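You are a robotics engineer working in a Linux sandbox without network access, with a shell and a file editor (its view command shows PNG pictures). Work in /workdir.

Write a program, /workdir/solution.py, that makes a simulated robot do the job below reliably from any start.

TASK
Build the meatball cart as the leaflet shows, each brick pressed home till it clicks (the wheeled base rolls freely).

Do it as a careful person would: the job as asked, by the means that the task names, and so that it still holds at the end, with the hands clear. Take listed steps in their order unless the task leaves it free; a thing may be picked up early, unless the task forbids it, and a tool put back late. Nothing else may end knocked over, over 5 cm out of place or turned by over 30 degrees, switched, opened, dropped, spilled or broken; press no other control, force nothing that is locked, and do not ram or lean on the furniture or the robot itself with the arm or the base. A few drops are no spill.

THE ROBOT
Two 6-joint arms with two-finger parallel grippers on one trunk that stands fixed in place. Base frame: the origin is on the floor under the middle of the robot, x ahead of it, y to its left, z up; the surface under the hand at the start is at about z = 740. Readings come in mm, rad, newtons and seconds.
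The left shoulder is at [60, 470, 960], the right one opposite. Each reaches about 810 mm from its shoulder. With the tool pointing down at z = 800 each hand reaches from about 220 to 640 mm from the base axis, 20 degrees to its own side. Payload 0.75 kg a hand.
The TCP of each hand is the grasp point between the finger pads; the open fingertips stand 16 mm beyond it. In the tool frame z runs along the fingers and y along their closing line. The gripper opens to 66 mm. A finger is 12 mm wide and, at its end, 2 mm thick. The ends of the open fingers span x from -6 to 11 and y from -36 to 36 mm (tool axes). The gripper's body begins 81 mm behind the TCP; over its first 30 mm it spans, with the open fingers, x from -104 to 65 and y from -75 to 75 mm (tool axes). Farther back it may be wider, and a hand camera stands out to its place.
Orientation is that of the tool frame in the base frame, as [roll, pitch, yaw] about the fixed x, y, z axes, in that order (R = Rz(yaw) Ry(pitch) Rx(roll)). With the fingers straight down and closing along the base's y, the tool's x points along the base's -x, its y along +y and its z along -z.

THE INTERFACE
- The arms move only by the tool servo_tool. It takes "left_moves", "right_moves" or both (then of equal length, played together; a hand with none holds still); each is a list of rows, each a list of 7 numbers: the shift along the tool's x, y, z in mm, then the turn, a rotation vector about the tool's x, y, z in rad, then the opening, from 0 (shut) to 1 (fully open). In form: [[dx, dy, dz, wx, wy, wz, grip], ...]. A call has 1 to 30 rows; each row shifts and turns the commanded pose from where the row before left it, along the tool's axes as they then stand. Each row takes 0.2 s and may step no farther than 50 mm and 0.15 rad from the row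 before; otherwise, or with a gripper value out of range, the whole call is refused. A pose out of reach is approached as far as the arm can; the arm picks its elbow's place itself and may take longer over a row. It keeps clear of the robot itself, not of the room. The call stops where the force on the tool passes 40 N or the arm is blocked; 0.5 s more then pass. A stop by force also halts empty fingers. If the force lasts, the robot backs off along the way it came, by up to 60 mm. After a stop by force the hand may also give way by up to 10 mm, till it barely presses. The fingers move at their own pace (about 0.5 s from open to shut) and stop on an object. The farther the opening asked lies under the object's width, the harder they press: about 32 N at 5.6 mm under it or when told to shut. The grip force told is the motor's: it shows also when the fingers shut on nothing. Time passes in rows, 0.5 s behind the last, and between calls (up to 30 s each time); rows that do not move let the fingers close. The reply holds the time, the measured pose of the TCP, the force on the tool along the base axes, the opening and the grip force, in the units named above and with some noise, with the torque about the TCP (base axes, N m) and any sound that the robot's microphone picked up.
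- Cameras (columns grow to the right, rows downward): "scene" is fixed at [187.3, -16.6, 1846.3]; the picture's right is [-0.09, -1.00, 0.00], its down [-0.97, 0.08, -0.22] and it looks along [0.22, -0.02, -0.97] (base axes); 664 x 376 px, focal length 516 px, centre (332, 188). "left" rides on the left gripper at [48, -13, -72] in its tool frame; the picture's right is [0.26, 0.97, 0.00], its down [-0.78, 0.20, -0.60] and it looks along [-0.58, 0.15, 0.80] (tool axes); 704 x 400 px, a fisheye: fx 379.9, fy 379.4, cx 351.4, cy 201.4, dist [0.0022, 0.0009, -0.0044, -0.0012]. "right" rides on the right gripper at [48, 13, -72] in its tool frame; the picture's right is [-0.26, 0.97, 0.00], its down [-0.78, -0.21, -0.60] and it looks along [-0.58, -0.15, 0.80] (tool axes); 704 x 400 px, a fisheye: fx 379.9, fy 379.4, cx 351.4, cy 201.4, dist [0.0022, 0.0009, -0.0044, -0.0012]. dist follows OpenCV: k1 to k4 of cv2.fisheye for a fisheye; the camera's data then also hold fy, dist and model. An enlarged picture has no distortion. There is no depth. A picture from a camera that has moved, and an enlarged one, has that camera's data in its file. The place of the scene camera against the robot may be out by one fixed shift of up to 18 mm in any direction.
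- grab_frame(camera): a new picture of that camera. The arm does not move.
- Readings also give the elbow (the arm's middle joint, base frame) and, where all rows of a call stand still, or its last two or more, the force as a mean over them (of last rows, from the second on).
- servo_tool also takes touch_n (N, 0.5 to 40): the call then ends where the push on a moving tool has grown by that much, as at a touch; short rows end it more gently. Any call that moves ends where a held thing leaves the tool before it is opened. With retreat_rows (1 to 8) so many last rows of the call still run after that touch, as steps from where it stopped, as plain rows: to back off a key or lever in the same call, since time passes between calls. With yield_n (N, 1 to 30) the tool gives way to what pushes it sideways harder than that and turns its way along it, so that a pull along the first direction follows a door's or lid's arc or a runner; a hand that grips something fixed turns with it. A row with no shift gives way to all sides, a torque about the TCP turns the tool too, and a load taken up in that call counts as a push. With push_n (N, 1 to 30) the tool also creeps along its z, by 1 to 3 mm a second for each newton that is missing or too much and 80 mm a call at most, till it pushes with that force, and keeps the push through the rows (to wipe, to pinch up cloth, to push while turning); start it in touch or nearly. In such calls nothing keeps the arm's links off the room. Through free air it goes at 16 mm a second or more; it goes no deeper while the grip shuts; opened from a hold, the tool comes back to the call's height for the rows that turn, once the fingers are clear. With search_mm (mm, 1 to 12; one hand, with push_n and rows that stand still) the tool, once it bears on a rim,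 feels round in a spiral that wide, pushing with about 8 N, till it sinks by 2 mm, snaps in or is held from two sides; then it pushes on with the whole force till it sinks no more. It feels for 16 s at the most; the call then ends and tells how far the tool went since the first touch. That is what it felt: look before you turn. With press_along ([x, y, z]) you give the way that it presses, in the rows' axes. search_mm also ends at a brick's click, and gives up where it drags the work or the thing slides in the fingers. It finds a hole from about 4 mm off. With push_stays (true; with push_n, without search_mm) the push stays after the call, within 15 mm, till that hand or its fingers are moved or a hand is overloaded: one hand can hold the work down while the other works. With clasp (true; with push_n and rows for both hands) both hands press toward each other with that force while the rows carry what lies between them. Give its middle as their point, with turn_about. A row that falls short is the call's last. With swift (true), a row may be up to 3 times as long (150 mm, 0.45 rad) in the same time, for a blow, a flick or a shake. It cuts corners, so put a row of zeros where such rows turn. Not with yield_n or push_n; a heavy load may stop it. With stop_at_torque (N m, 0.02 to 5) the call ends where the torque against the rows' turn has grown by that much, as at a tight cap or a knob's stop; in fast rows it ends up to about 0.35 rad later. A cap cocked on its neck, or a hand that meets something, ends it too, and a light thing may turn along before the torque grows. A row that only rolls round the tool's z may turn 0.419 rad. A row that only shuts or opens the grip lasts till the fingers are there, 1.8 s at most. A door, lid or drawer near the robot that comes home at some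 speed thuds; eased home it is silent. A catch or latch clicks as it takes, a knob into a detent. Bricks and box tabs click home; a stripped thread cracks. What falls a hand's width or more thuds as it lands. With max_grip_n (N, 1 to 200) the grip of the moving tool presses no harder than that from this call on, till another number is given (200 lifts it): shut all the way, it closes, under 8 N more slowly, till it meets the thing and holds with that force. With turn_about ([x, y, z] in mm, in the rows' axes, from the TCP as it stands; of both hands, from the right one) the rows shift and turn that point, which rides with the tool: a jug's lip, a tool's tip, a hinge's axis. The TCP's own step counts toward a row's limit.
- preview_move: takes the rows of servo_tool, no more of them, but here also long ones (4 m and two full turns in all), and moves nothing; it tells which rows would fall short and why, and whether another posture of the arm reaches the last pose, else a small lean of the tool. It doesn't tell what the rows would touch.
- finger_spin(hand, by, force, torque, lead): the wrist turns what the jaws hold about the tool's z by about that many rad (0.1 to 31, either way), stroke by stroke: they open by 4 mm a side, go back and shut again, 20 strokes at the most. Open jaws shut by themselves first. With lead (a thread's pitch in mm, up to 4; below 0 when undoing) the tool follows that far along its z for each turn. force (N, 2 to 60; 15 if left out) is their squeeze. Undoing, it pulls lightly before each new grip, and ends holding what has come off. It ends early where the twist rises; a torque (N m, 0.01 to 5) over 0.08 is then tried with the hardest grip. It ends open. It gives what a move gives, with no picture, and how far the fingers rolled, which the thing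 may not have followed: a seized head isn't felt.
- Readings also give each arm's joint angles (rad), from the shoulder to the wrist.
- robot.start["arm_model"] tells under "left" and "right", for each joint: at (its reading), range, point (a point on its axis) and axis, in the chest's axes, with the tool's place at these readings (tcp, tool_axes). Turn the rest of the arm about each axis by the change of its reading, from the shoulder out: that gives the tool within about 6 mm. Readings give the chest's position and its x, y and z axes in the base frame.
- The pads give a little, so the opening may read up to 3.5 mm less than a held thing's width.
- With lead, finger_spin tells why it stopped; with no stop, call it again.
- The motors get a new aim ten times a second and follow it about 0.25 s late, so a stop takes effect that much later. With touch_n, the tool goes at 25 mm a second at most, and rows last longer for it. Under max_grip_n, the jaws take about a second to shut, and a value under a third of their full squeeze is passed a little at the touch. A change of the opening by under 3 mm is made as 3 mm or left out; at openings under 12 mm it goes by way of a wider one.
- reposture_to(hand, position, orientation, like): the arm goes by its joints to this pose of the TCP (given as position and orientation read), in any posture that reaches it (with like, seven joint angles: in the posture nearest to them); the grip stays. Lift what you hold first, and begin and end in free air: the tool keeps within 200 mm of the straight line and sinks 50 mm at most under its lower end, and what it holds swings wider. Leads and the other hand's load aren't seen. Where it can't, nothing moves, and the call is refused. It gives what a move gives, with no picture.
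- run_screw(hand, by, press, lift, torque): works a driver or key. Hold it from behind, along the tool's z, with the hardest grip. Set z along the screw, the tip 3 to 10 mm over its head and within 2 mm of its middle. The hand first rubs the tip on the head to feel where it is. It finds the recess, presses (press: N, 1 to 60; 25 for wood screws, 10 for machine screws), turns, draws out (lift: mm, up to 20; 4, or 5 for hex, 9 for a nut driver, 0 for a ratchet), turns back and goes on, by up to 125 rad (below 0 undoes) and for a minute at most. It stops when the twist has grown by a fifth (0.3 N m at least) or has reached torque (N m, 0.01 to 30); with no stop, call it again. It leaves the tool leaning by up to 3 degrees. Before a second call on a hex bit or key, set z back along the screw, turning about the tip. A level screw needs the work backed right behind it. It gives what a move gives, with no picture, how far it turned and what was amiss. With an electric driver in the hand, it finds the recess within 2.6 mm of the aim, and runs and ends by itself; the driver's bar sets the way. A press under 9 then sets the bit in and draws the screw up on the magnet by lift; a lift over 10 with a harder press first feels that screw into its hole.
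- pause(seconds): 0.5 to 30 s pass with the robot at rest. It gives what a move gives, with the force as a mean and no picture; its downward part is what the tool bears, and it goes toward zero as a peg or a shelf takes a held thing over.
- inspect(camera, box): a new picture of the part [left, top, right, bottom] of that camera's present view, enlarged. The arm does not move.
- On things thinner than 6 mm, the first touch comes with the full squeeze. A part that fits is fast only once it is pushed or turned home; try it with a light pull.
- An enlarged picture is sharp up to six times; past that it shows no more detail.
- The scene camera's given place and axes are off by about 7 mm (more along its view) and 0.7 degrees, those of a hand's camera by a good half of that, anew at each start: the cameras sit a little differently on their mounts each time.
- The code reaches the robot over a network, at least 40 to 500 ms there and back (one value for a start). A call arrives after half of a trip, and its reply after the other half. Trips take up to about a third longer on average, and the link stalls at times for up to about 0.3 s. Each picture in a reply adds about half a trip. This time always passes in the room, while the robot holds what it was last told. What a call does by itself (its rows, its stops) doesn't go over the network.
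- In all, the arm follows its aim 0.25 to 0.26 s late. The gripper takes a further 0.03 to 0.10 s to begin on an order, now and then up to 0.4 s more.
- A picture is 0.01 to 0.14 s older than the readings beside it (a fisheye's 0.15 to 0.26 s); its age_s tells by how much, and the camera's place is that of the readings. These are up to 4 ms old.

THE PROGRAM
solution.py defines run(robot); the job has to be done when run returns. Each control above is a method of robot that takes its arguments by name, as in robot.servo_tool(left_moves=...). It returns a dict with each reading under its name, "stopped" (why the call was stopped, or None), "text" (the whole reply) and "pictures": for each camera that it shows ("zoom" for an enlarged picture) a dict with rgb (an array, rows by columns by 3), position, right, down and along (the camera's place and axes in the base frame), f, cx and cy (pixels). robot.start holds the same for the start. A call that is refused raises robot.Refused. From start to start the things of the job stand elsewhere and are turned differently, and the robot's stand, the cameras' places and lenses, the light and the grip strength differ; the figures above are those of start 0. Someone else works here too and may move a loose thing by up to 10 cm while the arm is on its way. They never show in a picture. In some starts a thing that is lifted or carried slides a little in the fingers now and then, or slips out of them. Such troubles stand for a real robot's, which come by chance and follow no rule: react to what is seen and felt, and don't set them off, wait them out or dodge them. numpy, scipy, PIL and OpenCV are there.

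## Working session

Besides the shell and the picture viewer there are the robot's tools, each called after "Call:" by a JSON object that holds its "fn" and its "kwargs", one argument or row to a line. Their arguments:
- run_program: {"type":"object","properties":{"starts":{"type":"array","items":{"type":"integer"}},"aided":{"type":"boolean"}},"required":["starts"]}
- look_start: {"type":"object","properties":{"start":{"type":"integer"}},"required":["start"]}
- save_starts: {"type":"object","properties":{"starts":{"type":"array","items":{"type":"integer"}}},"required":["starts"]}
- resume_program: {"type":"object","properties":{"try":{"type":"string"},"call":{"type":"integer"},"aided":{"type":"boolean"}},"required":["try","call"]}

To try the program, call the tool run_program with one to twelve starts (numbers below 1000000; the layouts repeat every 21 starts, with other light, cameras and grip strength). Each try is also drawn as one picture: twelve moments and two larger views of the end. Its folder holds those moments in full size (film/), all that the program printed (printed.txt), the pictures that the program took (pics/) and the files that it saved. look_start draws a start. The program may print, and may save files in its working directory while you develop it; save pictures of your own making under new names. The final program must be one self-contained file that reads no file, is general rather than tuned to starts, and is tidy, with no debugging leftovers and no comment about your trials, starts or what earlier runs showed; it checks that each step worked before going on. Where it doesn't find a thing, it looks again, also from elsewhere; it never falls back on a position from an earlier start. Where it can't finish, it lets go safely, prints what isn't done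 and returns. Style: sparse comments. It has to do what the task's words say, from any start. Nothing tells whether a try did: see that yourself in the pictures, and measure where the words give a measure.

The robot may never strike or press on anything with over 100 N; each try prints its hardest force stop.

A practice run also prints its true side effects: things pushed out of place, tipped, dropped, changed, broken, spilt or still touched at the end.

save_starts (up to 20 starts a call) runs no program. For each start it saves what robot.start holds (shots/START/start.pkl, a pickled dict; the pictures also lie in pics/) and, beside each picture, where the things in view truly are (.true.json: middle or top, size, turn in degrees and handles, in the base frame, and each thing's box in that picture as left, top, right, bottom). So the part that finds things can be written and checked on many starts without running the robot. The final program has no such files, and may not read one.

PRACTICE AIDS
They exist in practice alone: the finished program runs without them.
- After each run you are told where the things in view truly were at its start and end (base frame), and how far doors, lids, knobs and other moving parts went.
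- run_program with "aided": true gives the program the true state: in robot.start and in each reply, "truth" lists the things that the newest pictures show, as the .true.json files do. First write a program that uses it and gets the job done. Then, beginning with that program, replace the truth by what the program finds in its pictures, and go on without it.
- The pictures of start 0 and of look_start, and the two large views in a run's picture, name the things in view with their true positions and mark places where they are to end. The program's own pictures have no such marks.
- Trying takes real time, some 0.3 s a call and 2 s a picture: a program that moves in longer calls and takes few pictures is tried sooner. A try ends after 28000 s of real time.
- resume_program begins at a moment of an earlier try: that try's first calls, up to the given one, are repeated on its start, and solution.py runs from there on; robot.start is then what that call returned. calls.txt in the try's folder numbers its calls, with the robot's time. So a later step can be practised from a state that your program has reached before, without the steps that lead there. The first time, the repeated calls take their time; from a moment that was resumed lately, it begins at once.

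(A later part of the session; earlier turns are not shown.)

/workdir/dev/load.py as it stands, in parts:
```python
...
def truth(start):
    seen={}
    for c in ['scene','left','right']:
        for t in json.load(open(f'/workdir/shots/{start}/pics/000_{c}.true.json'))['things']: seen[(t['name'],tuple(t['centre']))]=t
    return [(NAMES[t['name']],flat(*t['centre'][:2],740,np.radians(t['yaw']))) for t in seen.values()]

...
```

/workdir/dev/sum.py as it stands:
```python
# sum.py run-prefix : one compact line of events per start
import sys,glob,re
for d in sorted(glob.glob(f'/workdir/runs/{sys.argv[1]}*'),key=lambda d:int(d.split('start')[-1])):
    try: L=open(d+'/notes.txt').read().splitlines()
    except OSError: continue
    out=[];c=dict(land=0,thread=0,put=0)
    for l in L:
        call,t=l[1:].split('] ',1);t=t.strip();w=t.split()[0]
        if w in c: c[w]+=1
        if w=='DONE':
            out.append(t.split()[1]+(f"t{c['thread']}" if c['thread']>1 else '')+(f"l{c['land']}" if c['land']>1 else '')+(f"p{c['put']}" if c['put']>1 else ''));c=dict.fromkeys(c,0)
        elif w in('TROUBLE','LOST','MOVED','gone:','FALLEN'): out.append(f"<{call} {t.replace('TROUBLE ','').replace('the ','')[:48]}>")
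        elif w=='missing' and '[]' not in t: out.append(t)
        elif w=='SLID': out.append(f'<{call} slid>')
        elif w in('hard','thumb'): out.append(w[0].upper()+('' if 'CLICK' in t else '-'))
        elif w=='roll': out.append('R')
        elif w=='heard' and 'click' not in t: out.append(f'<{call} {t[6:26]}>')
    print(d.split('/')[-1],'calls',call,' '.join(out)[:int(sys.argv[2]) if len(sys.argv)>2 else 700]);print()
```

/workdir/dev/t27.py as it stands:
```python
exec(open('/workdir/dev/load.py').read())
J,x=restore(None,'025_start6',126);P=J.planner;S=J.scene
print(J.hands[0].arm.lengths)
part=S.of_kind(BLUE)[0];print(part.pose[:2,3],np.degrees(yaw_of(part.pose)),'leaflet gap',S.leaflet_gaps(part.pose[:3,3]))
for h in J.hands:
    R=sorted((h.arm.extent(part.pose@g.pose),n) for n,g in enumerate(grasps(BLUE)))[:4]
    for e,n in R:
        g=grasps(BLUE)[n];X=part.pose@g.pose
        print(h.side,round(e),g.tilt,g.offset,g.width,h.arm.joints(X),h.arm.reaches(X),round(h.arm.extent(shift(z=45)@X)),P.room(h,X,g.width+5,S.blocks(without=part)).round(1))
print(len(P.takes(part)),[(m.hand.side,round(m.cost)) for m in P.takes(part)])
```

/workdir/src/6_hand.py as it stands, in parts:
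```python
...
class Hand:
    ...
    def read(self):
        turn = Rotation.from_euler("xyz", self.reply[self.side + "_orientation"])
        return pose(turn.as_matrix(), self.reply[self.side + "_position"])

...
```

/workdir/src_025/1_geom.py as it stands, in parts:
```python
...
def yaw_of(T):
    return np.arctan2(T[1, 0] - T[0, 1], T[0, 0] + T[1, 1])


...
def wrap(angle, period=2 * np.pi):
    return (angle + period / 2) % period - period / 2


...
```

View /tmp/s.png

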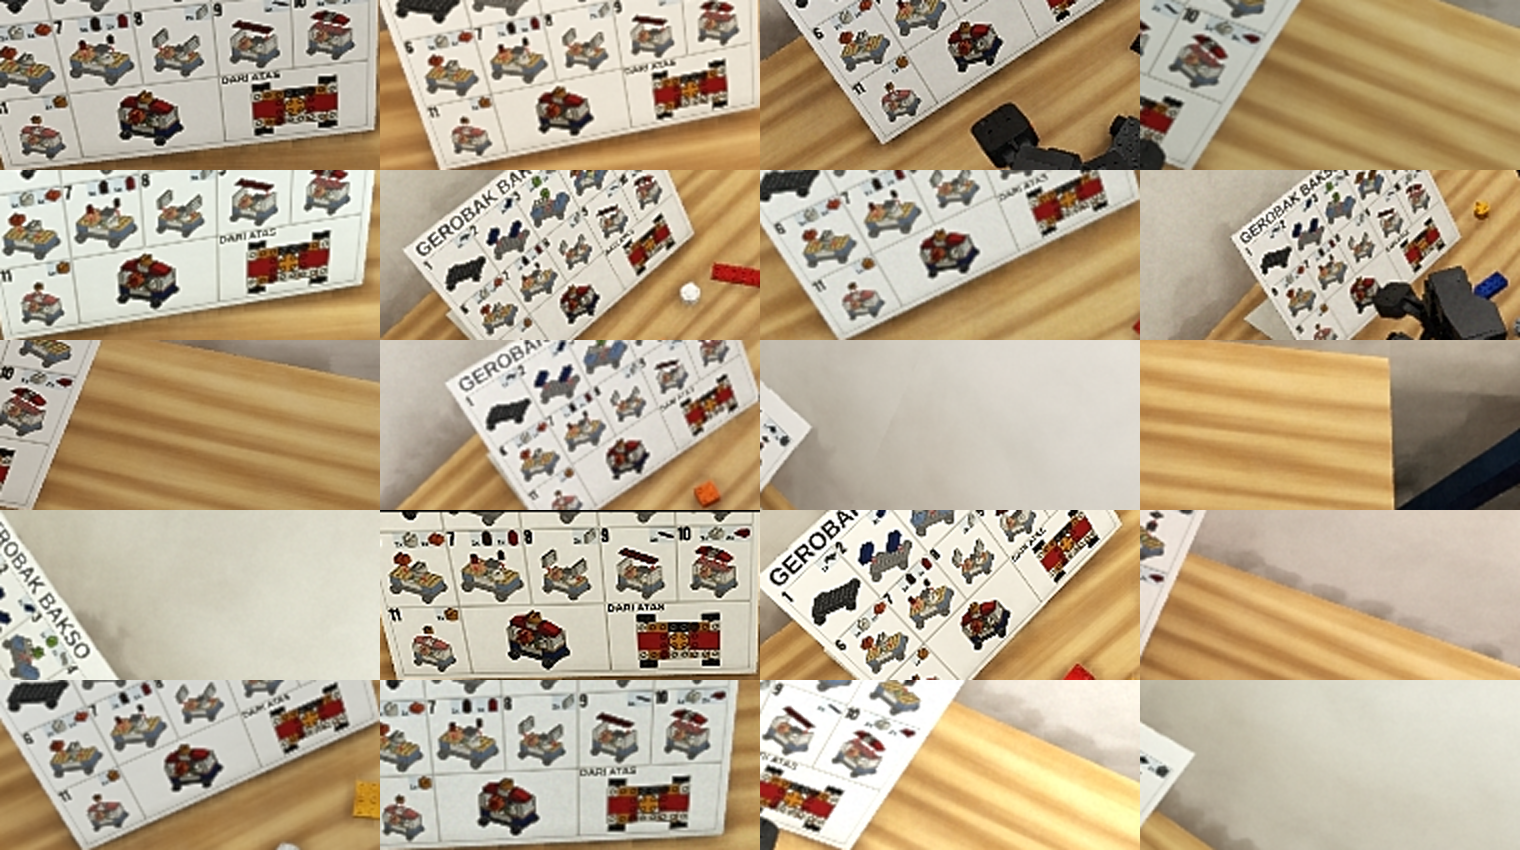

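```bash
cd /workdir && python3 dev/t27.py; python3 - <<'E'
exec(open('/workdir/dev/load.py').read())
for s in range(20):
    out=[]
    for k,W in truth(s):
        r=[np.hypot(W[0,3]-60,W[1,3]-y) for y in (470,-470)]
        n=np.argmin(r);az=np.arctan2(W[1,3]-(470,-470)[n],W[0,3]-60)
        if r[n]>660: out.append(f"{k.name[:10]} r{r[n]:.0f} off{np.degrees(wrap(yaw_of(W)-az,np.pi)):.0f}")
    print(s,len(truth(s)),out)
E
```

```text
[305.858431304419, 299.9242737758983, 199.72566184644376]
[644.34  32.55] 55.151296791121915 leaflet gap 137.88192915474616
left 579 0.76 6 63.6 [-0.64  1.36  0.62  0.06  0.47  3.1 ] False 576 0.6
left 579 0.76 6 63.6 [-0.64  1.37  0.61  0.06  0.47  3.1 ] False 576 -2.4
left 579 0.76 6 63.6 [-0.64  1.37  0.61  0.06  0.46  3.1 ] False 576 -5.9
left 581 0.76 4 63.6 [-0.64  1.37  0.59  0.06  0.48  3.1 ] False 578 0.6
right 608 0.76 20 31.6 [ 0.67  1.67 -0.01  0.26  0.77  2.7 ] False 605 0.6
right 608 0.76 20 31.6 [ 0.67  1.67 -0.01  0.27  0.77  2.7 ] False 606 -2.4
right 608 0.76 20 31.6 [ 0.67  1.68 -0.01  0.27  0.76  2.69] False 606 -5.9
right 614 -0.76 -20 31.6 [ 0.67  1.65 -0.01  0.26  0.79 -0.44] False 612 16.8
0 []
0 16 []
1 16 []
2 16 ['orange 2x2 r687 off9']
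3 16 []
4 16 []
5 16 ['orange 2x2 r668 off33', 'white roun r698 off43']
6 16 ['wheeled ba r695 off-50', 'blue 2x4 b r721 off-87', 'brown 1x1  r675 off65']
7 16 []
8 16 ['white roun r694 off-38']
9 16 []
10 16 ['blue 2x4 b r704 off-4']
11 16 ['red 1x1 ro r669 off7', 'red 2x8 pl r697 off6']
12 16 ['red 1x1 ro r675 off-30']
13 16 ['grey round r682 off74']
14 16 []
15 16 []
16 16 ['yellow 3x4 r683 off24', 'yellow 3x4 r679 off64', 'white roun r717 off-11']
17 16 []
18 16 ['orange 2x2 r662 off-56']
19 16 ['brown 1x1  r668 off68']
```

```bash
cd /workdir && python3 dev/sum.py 025 900; for s in 0 3 5; do grep -B7 -A6 "pop" runs/025_start$s/notes.txt | cut -c1-150 | grep -v "held\|look"; echo ==; done
```

```text
025_start0 calls 727 <57 slid> 0 1 2t2 3 H- T 4l2 H- 5 6 7 8 9 10l3 <440 slid> <445 brown 1x1 round brick cannot be pressed on as it> <467 slid> H 11t4l3 12 13 H- T 14 15 H 16 <689 slid> H 17 <722 pop> 18

025_start1 calls 175 0l2p2 1 <158 slid> <161 slid> <165 slid> <168 slid> <172 slid> <175 slid> <175 white 1x4 brick cannot be pressed on as it is he>

025_start3 calls 743 <63 slid> 0p2 1 2 3 H- <206 pop> T 4 H- T 5 6 <307 slid> 7 8 R 9 10l4 <430 slid> 11 12 13 <530 gone: red 2x8 plate [542. -82.] 530> <530 fingers do not get round red 2x8 plate> <556 stopped in row 22 (left hand): held thing left t> <556 LOST red 2x8 plate 0.0 [503.26 410.78 862.6 ]> 14l2p2 15 16 <672 slid> <686 slid> 17 18

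025_start4 calls 332 <73 slid> 0p3 H- T- T- T- 1 <188 cart is not where it was> <204 cart is not where it was> <220 cart is not where it was> <236 cart is not where it was> <251 cart is not where it was> <267 cart is not where it was> <283 cart is not where it was> <300 cart is not where it was> <316 cart is not where it was> <332 cart is not where it was>

025_start5 calls 842 0l2 1l2 <143 slid> 2 3l2 <228 slid> H- T 4l3 H 5 <355 slid> <366 slid> 6l3 H 7l2 8 R 9 <518 gone: red 1x1 round brick [302. 476.] 518> <518 red 1x1 round brick was not where it had been> 10 <545 brown 1x1 round brick needs another grip> <556 slid> <558 slid> H- T- T 11 12 13 14p2 15 <746 slid> H 16 <775 slid> H 17 18

025_start6 calls 126 <76 slid> <126 gone: white 1x4 brick [566.  63.] 126> 0l2p4 <126 no way to take a part> <126 no way to take a part> <126 no way to take a part> <126 no way to take a part> <126 no way to take a part> <126 no way to take a part> <126 no way to take a part> <126 no way to take a part> <126 no way to take a part> <126 no way to take a part>

025_start7 calls 36 

025_start8 calls 697 0p2 1 2 3 H- T 4l2 H- T 5 <285 slid> <297 slid> H 6l2 7 8 9 10 <433 pop> 11l2 12 13 14l2 15l3 16 <617 slid> <634 slid> H 17 18

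[714] mount yellow round brick gate 4.3 [0. 0. 0.] roll 0.44
[722] heard pop
[723] heard click
[723]   land 2 [-0.36  0.14  2.73] 8.5 -> [-0.96  0.34  0.61] 11.8 CLICK
[727] DONE 18 yellow round brick cpu 128
==
[188]   land 4 [ 1.81 -0.74  3.77] 10.2 -> [ 0.4  -0.46  1.9 ] 22.1 
[189]   seen [ 0.23 -0.09  2.47  0.54 -0.07 -0.01] 0.87 157
[192]   hard [-3.79 -0.42 -2.3 ] 0.0 
[206] heard pop
[207] heard click
[207]   thumb [3.29 1.78 3.76] [ 5.1  0.2 34.3] CLICK
[210] DONE 4 yellow 3x4 plate cpu 64
[210] pick yellow 3x4 plate right [ 434. -197.] cost 6 tilt -0.13 off 0 z 1.4 open 61.6
==
==
```

```bash
cd /workdir && sed -n '/^\[17[0-9]\]/,/^\[211\]/p' runs/025_start3/notes.txt | cut -c1-170; echo; sed -n '/^\[705\]/,$p' runs/025_start0/notes.txt | cut -c1-170; grep -h "MOVED\|gone" runs/025*/notes.txt; tail -12 runs/025_start3/printed.txt
```

```text
[171]   look yellow 3x4 plate (0.85, 242)
[172]   at [ 0.54 -0.21  0.33] [ 2. -1.  9.]
[173]   shut 46.8 32.8
[175]   held 0.78 204 [-0.28  0.01  0.22 -0.15  0.19 -0.52] | slid 0.79 
[175]   look  
[175] mount yellow 3x4 plate gate 4.3 [0. 0. 0.] roll 1.17
[177]   held 0.79 206 [-0.24  0.01  0.2  -0.1   0.12 -0.48] | slid 0.79 
[177]   look cart (0.88, 187)
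[179]   held 0.79 206 [-0.24  0.03  0.19 -0.14  0.1  -0.48] | slid 0.79 
[179]   look cart (0.85, 178)
[188]   land 4 [ 1.81 -0.74  3.77] 10.2 -> [ 0.4  -0.46  1.9 ] 22.1 
[189]   held 0.8 207 [-0.2   0.03 -0.01  0.09  0.51 -0.43] | slid 0.8 
[189]   seen [ 0.23 -0.09  2.47  0.54 -0.07 -0.01] 0.87 157
[192]   hard [-3.79 -0.42 -2.3 ] 0.0 
[196]   look cart (0.81, 576)
[206] heard pop
[207] heard click
[207]   thumb [3.29 1.78 3.76] [ 5.1  0.2 34.3] CLICK
[210]   look cart (0.83, 578)
[210] DONE 4 yellow 3x4 plate cpu 64
[210] pick yellow 3x4 plate right [ 434. -197.] cost 6 tilt -0.13 off 0 z 1.4 open 61.6
[212]   look yellow 3x4 plate (0.83, 222)
[213]   at [0.91 0.26 0.48] [-1. -1.  9.]
[214]   shut 46.8 32.9
[216]   held 0.87 222 [ 0.48 -0.01  0.15 -0.06 -0.21  0.15] | slid 0.87 
[216]   look  
[216] put yellow 3x4 plate [360.  30.]
[218]   held 0.87 223 [ 0.48 -0.03  0.23  0.03 -0.21  0.22] | slid 0.87 
[218]   look  
[219]   down [-2.81  0.24  1.51 -0.13  0.05  0.22] [0.6 0.  6.3]
[223]   look yellow 3x4 plate (0.88, 197)
[223] pick yellow 3x4 plate left [364.  32.] cost 6 tilt -0.0 off 4 z 0.8 open 61.6
[226]   look yellow 3x4 plate (0.81, 230)
[227]   at [-3.6  -3.67  0.65] [-5.  8. 10.]
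[228]   at [-2.48 -1.42  0.49] [-8. 12. 11.]
[229]   at [-1.63 -0.66  0.58] [-11.  17.  12.]
[230]   shut 46.8 33.1
[232]   held 0.8 205 [ 0.43  0.01 -0.05 -0.3   0.04 -0.29] | slid 0.8 
[232]   look  
[232] mount yellow 3x4 plate gate 4.3 [0. 0. 0.] roll 1.24
[234]   held 0.79 205 [ 0.45 -0.   -0.04 -0.19  0.14 -0.29] | slid 0.79 
[234]   look cart (0.68, 189)
[236]   held 0.8 206 [ 0.48 -0.02 -0.06 -0.17  0.18 -0.28] | slid 0.8 
[236]   look cart (0.62, 154)
[241]   land 1 [1.18 0.29 3.15] 7.6 -> [1.34 0.73 2.18] 22.2 
[242]   held 0.78 202 [ 0.46 -0.   -0.07 -0.25  0.22 -0.26] | slid 0.79 
[242]   seen [ 0.18 -0.06  2.28  0.11 -0.36  0.11] 0.65 140
[245]   hard [-2.88  0.7  -1.28] 37.6 
[249]   look cart (0.65, 366)
[258] heard click
[258]   thumb [1.51 0.8  3.1 ] [-5.3  0.  36.8] CLICK
[261]   look cart (0.72, 417)
[261] DONE 5 yellow 3x4 plate cpu 68
[261] pick grey round brick right [ 530. -384.] cost 4 tilt -0.13 off 0 z 6.2 open 45.6
[263]   look grey round brick (0.82, 89)
[264]   at [ 1.73 -0.22  0.96] [1. 0. 4.]
[265]   at [-0.07  0.46  1.  ] [2. 0. 5.]
[266]   shut 30.1 34.0
[268]   held 0.72 66 [ 0.11  0.11  0.35 -0.15  0.04  0.11] | slid 0.7 
[268]   look  
[268] put grey round brick [330.  30.]
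[270]   held 0.76 70 [ 0.17 -0.    0.29  0.16  0.13 -0.06] | slid 0.78 
[270]   look  
[271]   down [-0.67  1.28  0.97  0.19  0.14  0.14] [-0.9 -4.   8. ]
[275] found: white 2x2 brick [596. 297.] -> [592. 292.] 0.55 275
[275]   look grey round brick (0.82, 88)
[275] pick grey round brick left [332.  32.] cost 0 tilt -0.0 off 0 z 6.2 open 45.6
[278] found: red 1x1 round brick [314. 109.] -> [314. 109.] 0.58 278
[278]   look grey round brick (0.8, 86)
[279]   at [-1.41  0.69 -2.5 ] [-0. -0.  5.]
[280]   at [ 0.01 -0.57  0.37] [ 2. -2.  5.]
[281]   shut 30.1 32.7
[283]   held 0.75 69 [-0.14  0.09 -0.13 -0.24  0.07 -0.08] | slid 0.77 
[283]   look  
[283] mount grey round brick gate 6.4 [0. 0. 0.] roll -0.3
[285]   held 0.76 71 [-0.15  0.06 -0.11 -0.22  0.06  0.09] | slid 0.77 
[285]   look cart (0.74, 264)
[287]   held 0.77 72 [-0.15  0.08 -0.12 -0.17  0.08 -0.03] | slid 0.78 
[287]   look cart (0.77, 260)
[295] heard click
[295]   land 4 [1.23 0.26 3.16] 7.7 -> [-0.22  0.13 -0.21] 18.3 CLICK
[299]   look cart (0.79, 407)
[299] DONE 6 grey round brick cpu 73
[299] pick black 2x2 plate right [ 460. -353.] cost 4 tilt -0.13 off 0 z 1.4 open 45.6
[301]   look black 2x2 plate (0.81, 110)
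[302]   at [ 0.47 -1.06  0.86] [0. 0. 9.]
[303]   shut 30.8 33.2
[305]   held 0.83 88 [ 0.31 -0.03  0.1  -0.04 -0.02  0.3 ] | slid 0.84 
[305]   look  
[305] put black 2x2 plate [330.  30.]
[307]   held 0.11 11 [-0.53 -0.1   0.01 -0.11  0.02 -0.01] | slid 0.79 [ 0.69 -0.07  4.31  0.03  0.8   0.26]
[307]   SLID [ 0.69 -0.07  4.31  0.03  0.8   0.26]
[307]   look  
[308]   down [-0.92  0.36  1.54  0.29 -0.07 -0.05] [1.9 3.1 7.5]
[312]   look black 2x2 plate (0.71, 95)
[312] pick black 2x2 plate left [332.  32.] cost 3 tilt -0.0 off 0 z 0.8 open 45.6
[315]   look black 2x2 plate (0.8, 109)
[316]   at [-0.51  0.06  0.75] [ 1. -1.  7.]
[317]   shut 30.8 32.6
[319]   held 0.77 86 [-0.22  0.05  0.04 -0.14  0.38 -0.25] | slid 0.73 
[319]   look  
[319] mount black 2x2 plate gate 4.3 [0. 0. 0.] roll -0.3
[321]   held 0.84 94 [-0.08  0.04 -0.02 -0.04 -0.18 -0.17] | slid 0.84 
[321]   look cart (0.75, 295)
[323]   held 0.81 91 [-0.06  0.02 -0.06 -0.07 -0.1  -0.22] | slid 0.82 
[323]   look cart (0.75, 278)
[326] heard click
[326]   land 0 [1.65 0.34 2.74] 9.3 -> [-0.26  0.32 -0.65] 12.4 CLICK
[330]   look cart (0.77, 431)
[330] DONE 7 black 2x2 plate cpu 76
[330] pick white round brick left [271. -34.] cost 2 tilt -0.0 off 0 z 9.7 open 45.6
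[332]   look white round brick (0.85, 93)
[333]   at [-2.66  2.97 -1.86] [-2.  6.  4.]
[334]   at [-0.66  0.91 -0.61] [-4.  9.  3.]
[335]   shut 30.1 32.2
[337]   held 0.74 70 [-0.22  0.08 -0.31 -0.18 -0.15  0.16] | slid 0.74 
[337]   look  
[337] mount white round brick gate 4.3 [0. 0. 0.] roll 0.04
[339]   held 0.73 67 [-0.25  0.12 -0.17 -0.04 -0.04  0.13] | slid 0.73 
[339]   look cart (0.74, 266)
[341]   held 0.77 71 [-0.23  0.1  -0.23 -0.13 -0.01  0.08] | slid 0.77 
[341]   look cart (0.72, 238)
[345] heard click
[345]   land 1 [ 0.43 -0.38  2.79] 7.5 -> [-0.55 -0.33 -0.58] 11.0 CLICK
[349]   look cart (0.78, 374)
[349] DONE 8 white round brick cpu 79
[349] pick orange 2x2 brick left [303. 168.] cost 2 tilt -0.0 off 0 z 9.7 open 45.6
[351]   look orange 2x2 brick (0.83, 131)
[352]   at [-1.16  0.08  1.2 ] [ 2. -2.  5.]
[353]   shut 30.4 33.5
[355]   held 0.8 97 [-0.21 -0.04 -0.11  0.01 -0.4  -0.31] | slid 0.82 
[355]   look  
[355] mount orange 2x2 brick gate 19.2 [-1.  0.  0.] roll -0.36
[357]   held 0.84 103 [-0.4   0.07 -0.01 -0.03  0.23 -0.31] | slid 0.81 
[357]   look cart (0.88, 389)
[359]   held 0.82 100 [-0.23 -0.08 -0.2   0.26 -0.48 -0.15] | slid 0.83 
[359]   look cart (0.85, 387)
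[366]   held 0.81 100 [-0.05 -0.14 -0.41  0.07 -0.41 -0.42] | slid 0.81 
[366]   look cart (0.84, 410)
[366]   thread 4 [-2.18  1.17 13.62  0.16 -0.05  0.09] [-10.  -1.   2.]
[371] heard click
[371]   land 1 [4.36 0.12 3.21] 7.5 -> [ 4.43 -0.09  0.04] 17.7 CLICK
[371]   roll back -18.51432327490147
[377]   look cart (0.81, 652)
[377] DONE 9 orange 2x2 brick cpu 81
[377] pick red 1x1 round brick left [314. 109.] cost 3 tilt -0.0 off 2 z 9.7 open 29.6
[379]   look red 1x1 round brick (0.7, 40)
[380]   at [0.47 0.36 0.32] [-3.  5.  4.]
[381]   shut 14.1 32.9
[383]   held 0.85 36 [ 0.18  0.04  0.04  0.06 -0.24 -0.  ] | slid 0.83 
[383]   look  
[383] mount red 1x1 round brick gate 19.2 [ 0. -1.  0.] roll 1.14
[385]   held 0.85 36 [ 0.14 -0.02  0.07  0.17 -0.3  -0.  ] | slid 0.83 
[385]   look cart (0.72, 412)
[387]   held 0.88 37 [ 0.27  0.11 -0.02 -0.13 -0.08 -0.01] | slid 0.87 
[387]   look cart (0.71, 388)
[390]   held 0.82 34 [ 0.31  0.09 -0.04 -0.05 -0.09  0.01] | slid 0.84 
[390]   look cart (0.73, 346)
[390]   thread 0 [ 2.14 -1.01 12.29  0.12  0.39  0.19] [ 2. -0.  5.]
[392]   land 0 [2.57 0.48 3.57] 10.2 -> [2.57 0.48 3.57] 10.2 
[393]   held 0.74 31 [ 0.27  0.07 -0.01  0.08 -0.07  0.01] | slid 0.75 
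[393]   seen [-0.6   0.11  3.68 -0.06 -0.59 -0.02] 0.76 331
[396]   held 0.82 35 [ 0.29  0.08 -0.04 -0.07 -0.12 -0.  ] | slid 0.82 
[396]   seen [ 3.21 -3.05  8.69 -0.64 -0.14  0.35] 0.36 162
[396]   look cart (0.73, 346)
[401]   land 3 [2.66 0.67 3.89] 11.3 -> [2.66 0.67 3.89] 11.3 
[402]   held 0.73 31 [ 0.26  0.04 -0.02  0.05 -0.1   0.01] | slid 0.76 
[402]   seen [ 0.91  0.26  3.81 -0.13 -0.61  0.03] 0.76 337
[405]   held 0.84 35 [ 0.27  0.06 -0.03  0.04 -0.12 -0.01] | slid 0.9 [-0.2   0.15  0.43  0.13 -1.22 -0.01]
[405]   seen [ 3.76 -1.07  9.8   0.02 -0.13  0.37] 0.74 351
[405]   look cart (0.74, 348)
[409]   land 2 [1.61 0.3  3.83] 9.8 -> [1.61 0.3  3.83] 9.8 
[410]   held 0.73 31 [ 0.26  0.05 -0.03  0.01 -0.07  0.01] | slid 0.74 
[410]   seen [ 0.58  0.25  3.76 -0.09 -0.59  0.2 ] 0.75 335
[413]   held 0.84 35 [ 0.28  0.1  -0.04 -0.03 -0.11  0.  ] | slid 0.82 
[413]   seen [ 4.23 -2.63  9.94 -0.04  0.69 -0.13] 0.46 210
[413]   look cart (0.74, 351)
[418] heard click
[418]   land 2 [-0.04 -0.13  2.85] 5.0 -> [-1.21 -0.29 -0.65] 10.3 CLICK
[422]   look cart (0.72, 429)
[422] DONE 10 red 1x1 round brick cpu 90
[422] pick brown 1x1 round brick right [409. -79.] cost 2 tilt -0.13 off 0 z 6.2 open 29.6
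[424]   look brown 1x1 round brick (0.87, 50)
[425]   at [0.79 0.27 0.5 ] [1. 0. 5.]
[426]   shut 14.5 33.0
[428]   held 0.6 22 [-0.41 -0.16 -0.01 -0.19 -0.08  0.4 ] | slid 0.69 [-1.11 -0.28  1.64 -0.11  2.32  0.3 ]
[428]   look  
[428] put brown 1x1 round brick [320.  20.]
[430]   held 0.54 19 [-0.47 -0.17 -0.02 -0.23  0.01  0.5 ] | slid 0.65 [-1.02 -0.27  1.26 -0.16  1.74  0.39]
[430]   SLID [-1.02 -0.27  1.26 -0.16  1.74  0.39]
[430]   look  
[431]   down [-0.63  0.2   1.22 -0.01 -0.36  0.06] [1.8 2.5 7.8]
[435]   look brown 1x1 round brick (0.81, 47)
[435] pick brown 1x1 round brick left [320.  20.] cost 3 tilt -0.0 off 2 z 9.7 open 29.6
[438]   look brown 1x1 round brick (0.78, 45)
[439]   at [-2.69 -2.55 -1.24] [ 0. -1.  4.]
[440]   at [-1.22 -0.01 -1.76] [-3.  3.  5.]
[441]   at [ 1.62 -0.27  0.57] [ 0. -1.  4.]
[442]   shut 14.5 33.4
[444]   held 0.85 36 [-0.12  0.02 -0.    0.03 -0.22  0.01] | slid 0.82 
[444]   look  
[444] mount brown 1x1 round brick gate 19.2 [1. 0. 0.] roll -0.26
[446]   held 0.81 34 [-0.13  0.03  0.01 -0.14 -0.1   0.01] | slid 0.82 
[446]   look cart (0.74, 270)
[448]   held 0.82 35 [-0.04  0.06 -0.07 -0.2  -0.01  0.02] | slid 0.8 
[448]   look cart (0.76, 272)
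[453]   held 0.82 34 [-0.    0.1  -0.09 -0.18  0.    0.01] | slid 0.84 
[453]   look cart (0.74, 273)
[453]   thread 2 [ 1.45 -1.57 14.78 -0.02 -0.21  0.07] [ 1. -0.  5.]
[459] heard click
[459]   land 3 [-1.41 -0.04  1.82] 7.4 -> [-1.97  0.12 -0.49] 9.7 CLICK
[463]   look cart (0.77, 361)
[463] DONE 11 brown 1x1 round brick cpu 106
[463] pick window frame left [303. 438.] cost 2 tilt -0.0 off 0 z 28.9 open 29.6
[465]   look window frame (0.84, 170)
[466]   at [ 0.75 -1.03  1.15] [ 2. -1.  5.]
[467]   shut 14.5 33.4
[469]   held 0.76 114 [-0.25  0.06 -0.21 -0.08 -0.17 -0.1 ] | slid 0.76 
[469]   look  
[469] mount window frame gate 19.2 [-1.  0.  0.] roll 1.18
[471]   held 0.69 104 [-0.22  0.01 -0.31 -0.13 -0.08 -0.21] | slid 0.71 
[471]   look cart (0.81, 487)
[473]   held 0.66 98 [-0.27  0.05 -0.23 -0.08 -0.05 -0.14] | slid 0.67 
[473]   look cart (0.81, 431)
[479]   held 0.65 97 [-0.25  0.02 -0.25  0.04  0.01 -0.17] | slid 0.66 
[479]   look cart (0.83, 423)
[479]   thread 3 [-1.39  1.92 13.72  0.29  0.27 -0.16] [-9.  2.  2.]
[483] heard click
[483]   land 0 [4.56 0.12 2.94] 5.8 -> [ 4.58  0.05 -0.58] 15.2 CLICK
[487]   look cart (0.77, 749)
[487] DONE 12 window frame cpu 107
[487] pick window frame right [ 298. -199.] cost 4 tilt -0.28 off 0 z 25.4 open 29.6
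[489]   look window frame (0.74, 138)
[490]   at [-1.6   0.52 -0.13] [0. 0. 5.]
[491]   at [ 0.25  0.15 -0.09] [1. 2. 6.]
[492]   shut 14.5 33.0
[494]   held 0.77 139 [ 0.54 -0.05  0.1   0.08  0.11 -0.12] | slid 0.78 
[494]   look  
[494] put window frame [340.  40.]
[496]   held 0.76 136 [ 0.63 -0.03  0.04  0.14  0.08 -0.06] | slid 0.76 
[496]   look  
[497]   down [ 0.17 -0.93  0.76 -0.14  0.08  0.05] [0.7 0.5 5.7]
[501] found: white 2x2 brick [596. 296.] -> [595. 293.] 0.46 501
[501]   look window frame (0.74, 135)
[501] pick window frame left [340.  41.] cost 2 tilt -0.0 off 0 z 28.9 open 29.6
[504]   look window frame (0.78, 159)
[505]   at [-0.46 -0.93 -1.87] [-3.  3.  4.]
[506]   at [ 0.8  -0.39  0.9 ] [-1.  1.  4.]
[507]   shut 14.5 33.6
[509]   held 0.72 109 [ 0.44 -0.05 -0.28  0.27 -0.22  0.23] | slid 0.72 
[509]   look  
[509] mount window frame gate 19.2 [1. 0. 0.] roll 1.27
[511]   held 0.62 94 [ 0.45 -0.   -0.34  0.32 -0.09 -0.1 ] | slid 0.63 
[511]   look cart (0.7, 422)
[513]   held 0.63 95 [ 0.46 -0.   -0.34  0.31 -0.09 -0.11] | slid 0.64 
[513]   look cart (0.63, 328)
[517]   held 0.64 97 [ 0.44  0.02 -0.29  0.31 -0.09 -0.11] | slid 0.65 
[517]   look cart (0.66, 375)
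[517]   thread 1 [ 0.63 -0.43 13.07  0.08  0.3   0.1 ] [ 4. -0.  4.]
[521] heard click
[521]   land 1 [-0.57  0.45  2.56] 8.0 -> [-2.27  0.13 -0.24] 11.8 CLICK
[525]   look cart (0.64, 514)
[525] DONE 13 window frame cpu 111
[525] pick red 2x8 plate right [542. -82.] cost 7 tilt -0.45 off 0 z 3.0 open 45.6
[527]   look red 2x8 plate (0.91, 213)
[528]   at [ 0.91 -2.89  6.36] [-6. -4. 11.]
[530]   weak 0.16 0.43 52
[530] gone: red 2x8 plate [542. -82.] 530
[530]   look red 2x8 plate not seen
[530] TROUBLE the fingers do not get round the red 2x8 plate
[533] found: red 2x8 plate [583. -53.] -> [583. -53.] 0.94 533
[533]   look  
[533] pick red 2x8 plate right [583. -53.] cost 9 tilt -0.62 off 0 z 3.7 open 45.6
[535]   look red 2x8 plate (0.9, 213)
[536]   at [-0.84 -2.34  0.84] [-13.  -9.   6.]
[537]   shut 30.8 32.9
[539]   held 0.83 261 [ 0.7  -0.02  0.06 -0.55  0.17 -0.03] | slid 0.83 
[539]   look  
[539] put red 2x8 plate [410.  90.]
[541]   held 0.83 263 [ 0.73 -0.01  0.02 -0.59  0.19 -0.02] | slid 0.83 
[541]   look  
[542]   down [ 0.45 -1.12  0.86  0.09 -0.05 -0.04] [-5.4 -5.   5. ]
[546]   look red 2x8 plate (0.9, 216)
[546] pick red 2x8 plate left [409.  91.] cost 1 tilt -0.0 off 0 z 0.8 open 45.6
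[549]   look red 2x8 plate (0.74, 239)
[550]   at [ 1.47 -4.02  0.73] [-2.  2. 12.]
[551]   at [-0.4  -3.26  0.43] [-11.  12.  13.]
[552]   at [-0.18 -1.97  0.34] [-13.  14.  15.]
[553]   shut 30.8 33.6
[555]   held 0.71 211 [-0.11  0.05  0.3  -0.35 -0.23 -0.13] | slid 0.72 
[555]   look  
[555] mount red 2x8 plate gate 4.3 [0. 0. 0.] roll -0.31
[556] TROUBLE stopped in row 22 (left hand): the held thing left the tool; the commanded pose is now the measured one
[556] LOST red 2x8 plate 0.0 [503.26 410.78 862.6 ]
[561]   look  
[563]   look  
[565]   look  
[567]   look  
[569]   look  
[571] found: red 2x8 plate [510. 387.] -> [510. 387.] 0.77 571
[571]   look  
[571] pick red 2x8 plate left [509. 388.] cost 12 tilt -0.13 off 20 z 1.4 open 36.6
[573]   look red 2x8 plate (0.79, 196)
[575]   look red 2x8 plate (0.77, 206)
[578]   at [-0.97  0.25  0.72] [-2.  1.  9.]
[579]   shut 30.8 33.6
[581]   held 0.79 198 [-0.38  0.05  0.09  0.16  0.04  0.45] | slid 0.79 
[581]   look  
[581] put red 2x8 plate [380. 260.]
[583]   held 0.84 210 [-0.39  0.04  0.11  0.17  0.04  0.46] | slid 0.84 
[583]   look  
[584]   down [-0.09  1.37  0.12  0.11  0.21  0.02] [ 2.7 -1.6 10. ]
[588]   look red 2x8 plate (0.87, 217)
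[588] pick red 2x8 plate left [380. 259.] cost 0 tilt -0.0 off 0 z 0.8 open 45.6
[590]   look red 2x8 plate (0.85, 272)
[591]   at [-0.01 -0.43  1.05] [ 0. -0. 11.]
[592]   shut 30.8 33.2
[594]   held 0.8 238 [ 0.01  0.12 -0.23 -0.08 -0.1  -0.12] | slid 0.8 
[594]   look  
[594] mount red 2x8 plate gate 4.3 [0. 0. 0.] roll -0.31
[596]   held 0.81 242 [ 0.04  0.1  -0.31 -0.29 -0.06 -0.19] | slid 0.84 
[596]   look cart (0.74, 142)
[598]   held 0.82 243 [ 0.    0.11 -0.25 -0.28 -0.09 -0.2 ] | slid 0.82 
[598]   look cart (0.8, 175)
[604]   land 1 [1.81 0.47 3.99] 10.5 -> [2.26 0.38 2.85] 24.5 
[605]   held 0.79 234 [ 0.09  0.04 -0.87 -0.65  0.56 -0.26] | slid 0.82 
[605]   seen [-0.76 -0.18  3.87  0.04  0.03  0.09] 0.78 158
[608]   held 0.79 237 [-0.02  0.18 -0.81 -0.75  0.51 -0.08] | slid 0.79 
[608]   seen [-0.03  0.49  9.29  0.21  0.12 -0.15] 0.77 193
[608]   look cart (0.76, 190)
[614] heard click
[614]   land 2 [0.74 0.17 2.93] 5.4 -> [-0.87  0.32 -0.65] 17.2 CLICK
[618]   look cart (0.78, 562)
[618] DONE 14 red 2x8 plate cpu 120
[618] pick white 2x2 brick left [597. 297.] cost 2 tilt -0.0 off 0 z 6.2 open 45.6
[620]   look white 2x2 brick (0.91, 143)
[621]   at [-0.51  0.06 -2.84] [ 5. -2.  2.]
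[622]   at [ 0.11 -1.15  0.94] [ 3. -0.  4.]
[623]   shut 30.4 32.9
[625]   held 0.85 114 [-0.5  -0.09  0.04 -0.33 -0.23 -0.17] | slid 0.85 
[625]   look  
[625] mount white 2x2 brick gate 4.3 [0. 0. 0.] roll -0.3
[627]   held 0.75 101 [-0.52 -0.08  0.04 -0.38 -0.25 -0.18] | slid 0.75 
[627]   look cart (0.73, 326)
[629]   held 0.79 104 [-0.49 -0.1   0.02 -0.43 -0.22 -0.15] | slid 0.79 
[629]   look cart (0.73, 345)
[635] heard click
[635]   land 2 [1.76 0.3  3.2 ] 8.1 -> [-0.66  0.13 -0.04] 16.8 CLICK
[639]   look cart (0.78, 587)
[639] DONE 15 white 2x2 brick cpu 122
[639] pick red sloped brick left [511. 314.] cost 1 tilt -0.0 off 0 z 6.2 open 45.6
[641]   look red sloped brick (0.66, 92)
[642]   at [0.91 1.52 1.41] [ 0. -1.  5.]
[643]   shut 30.4 32.9
[645]   held 0.76 85 [ 0.18  0.07 -0.87 -0.28 -0.36  0.06] | slid 0.77 
[645]   look  
[645] mount red sloped brick gate 19.2 [-1.  0.  0.] roll -0.34
[647]   held 0.67 77 [ 0.06 -0.12 -0.76 -0.21 -0.33 -0.45] | slid 0.74 [-1.94 -0.05  1.14 -0.17 -1.64 -0.45]
[647]   look cart (0.88, 455)
[649]   held 0.72 81 [ 0.1  -0.09 -0.81 -0.25 -0.36 -0.42] | slid 0.75 
[649]   look cart (0.87, 447)
[654]   held 0.72 82 [ 0.15 -0.12 -0.82 -0.22 -0.28 -0.4 ] | slid 0.78 [ 0.47 -0.14 -1.49 -0.28  0.96 -0.33]
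[654]   look cart (0.85, 509)
[654]   thread 2 [-1.64  1.35 12.97 -0.11  0.13 -0.02] [-8.  0.  1.]
[660] heard click
[660]   land 2 [2.95 0.11 4.25] 6.3 -> [ 4.24 -0.04  0.77] 15.3 CLICK
[664]   look cart (0.8, 796)
[664] DONE 16 red sloped brick cpu 124
[664] pick red sloped brick left [540.  35.] cost 7 tilt -0.45 off 0 z 6.2 open 45.6
[666]   look red sloped brick (0.89, 132)
[667]   at [-3.37 -3.29 -3.62] [-16.  11.   6.]
[668]   at [-2.1  -1.78 -2.11] [-15.  11.   5.]
[669]   at [0.79 1.5  1.09] [-19.  13.   3.]
[670]   shut 30.8 33.2
[672]   held 0.66 72 [-0.53  0.09  0.2   0.03  0.12 -0.1 ] | slid 0.85 [-1.73  0.06 -0.44  0.26 -3.63 -0.08]
[672]   SLID [-1.73  0.06 -0.44  0.26 -3.63 -0.08]
[672]   look  
[672] put red sloped brick [450. 130.]
[674]   held 0.8 97 [ 0.03  0.04 -0.06 -0.03 -0.03 -0.11] | slid 0.79 
[674]   look  
[675]   down [-0.96  1.19 -2.18  0.38  0.15 -0.37] [-3.1  3.5  7.9]
[679]   look red sloped brick (0.88, 130)
[679] pick red sloped brick left [452. 128.] cost 0 tilt -0.0 off 0 z 6.2 open 45.6
[681]   look red sloped brick (0.76, 113)
[682]   at [-3.07  0.12 -2.57] [ 0. -1.  4.]
[683]   at [-0.24  0.03  0.09] [ 2. -1.  4.]
[684]   shut 30.4 32.7
[686]   held 0.77 96 [-1.11  0.12 -0.46 -0.26 -2.38 -0.01] | slid 0.87 [-0.85  0.09 -0.63 -0.06 -2.98 -0.  ]
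[686]   SLID [-0.85  0.09 -0.63 -0.06 -2.98 -0.  ]
[686]   look  
[686] mount red sloped brick gate 19.2 [1. 0. 0.] roll -0.26
[688]   held 0.87 108 [ 0.11  0.02 -0.13 -0.26 -0.17  0.07] | slid 0.87 
[688]   look cart (0.75, 226)
[690]   held 0.88 108 [ 0.11  0.02 -0.1  -0.15 -0.15  0.03] | slid 0.88 
[690]   look cart (0.72, 204)
[694]   held 0.87 107 [ 0.13  0.05 -0.11 -0.22 -0.12 -0.02] | slid 0.87 
[694]   look cart (0.75, 187)
[694]   thread 1 [ 2.12 -0.52 14.22  0.15  0.03  0.08] [17.  1. -2.]
[703] heard click
[703]   land 3 [-0.78  0.4   3.79] 8.1 -> [-3.91  0.52 -0.35] 22.6 CLICK
[707]   look cart (0.65, 320)
[707] DONE 17 red sloped brick cpu 126
[707] pick yellow round brick right [ 284. -286.] cost 3 tilt -0.13 off 0 z 6.2 open 45.6
[709]   look yellow round brick (0.85, 90)
[710]   at [-0.63  0.57 -1.28] [ 1. -1.  5.]
[711]   at [-0.1   1.61 -0.04] [1. 0. 5.]
[712]   shut 30.1 33.0
[714]   held 0.77 72 [-0.27 -0.11  0.06 -0.08 -0.01 -0.44] | slid 0.77 
[714]   look  
[714] put yellow round brick [320.  20.]
[716]   held 0.77 73 [-0.28 -0.09  0.08 -0.14 -0.08 -0.47] | slid 0.79 
[716]   look  
[717]   down [ 0.03 -1.95  0.42 -0.3   0.05 -0.1 ] [ -6.1 -11.6   4.5]
[721]   look yellow round brick (0.87, 92)
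[721] pick yellow round brick left [319.  23.] cost 0 tilt -0.0 off 0 z 6.2 open 45.6
[724]   look yellow round brick (0.86, 93)
[725]   at [-6.    1.9  -3.09] [-2.  5.  4.]
[726]   at [ 0.24 -0.4   1.12] [ 1. -3.  5.]
[727]   shut 30.1 32.6
[729]   held 0.79 71 [-0.36  0.03  0.01  0.17 -0.35  0.36] | slid 0.78 
[729]   look  
[729] mount yellow round brick gate 4.3 [0. 0. 0.] roll -0.32
[731]   held 0.78 71 [-0.22  0.09 -0.19 -0.3  -0.2  -0.12] | slid 0.79 
[731]   look cart (0.66, 304)
[733]   held 0.76 68 [-0.23  0.06 -0.24 -0.24 -0.27 -0.01] | slid 0.78 
[733]   look cart (0.66, 319)
[739] heard click
[739]   land 2 [2.18 0.45 2.75] 9.0 -> [-0.24  0.51 -0.71] 17.9 CLICK
[743]   look cart (0.72, 545)
[743] DONE 18 yellow round brick cpu 131

[530] gone: red 2x8 plate [542. -82.] 530
[518] gone: red 1x1 round brick [302. 476.] 518
[126] gone: white 1x4 brick [566.  63.] 126
all done
```

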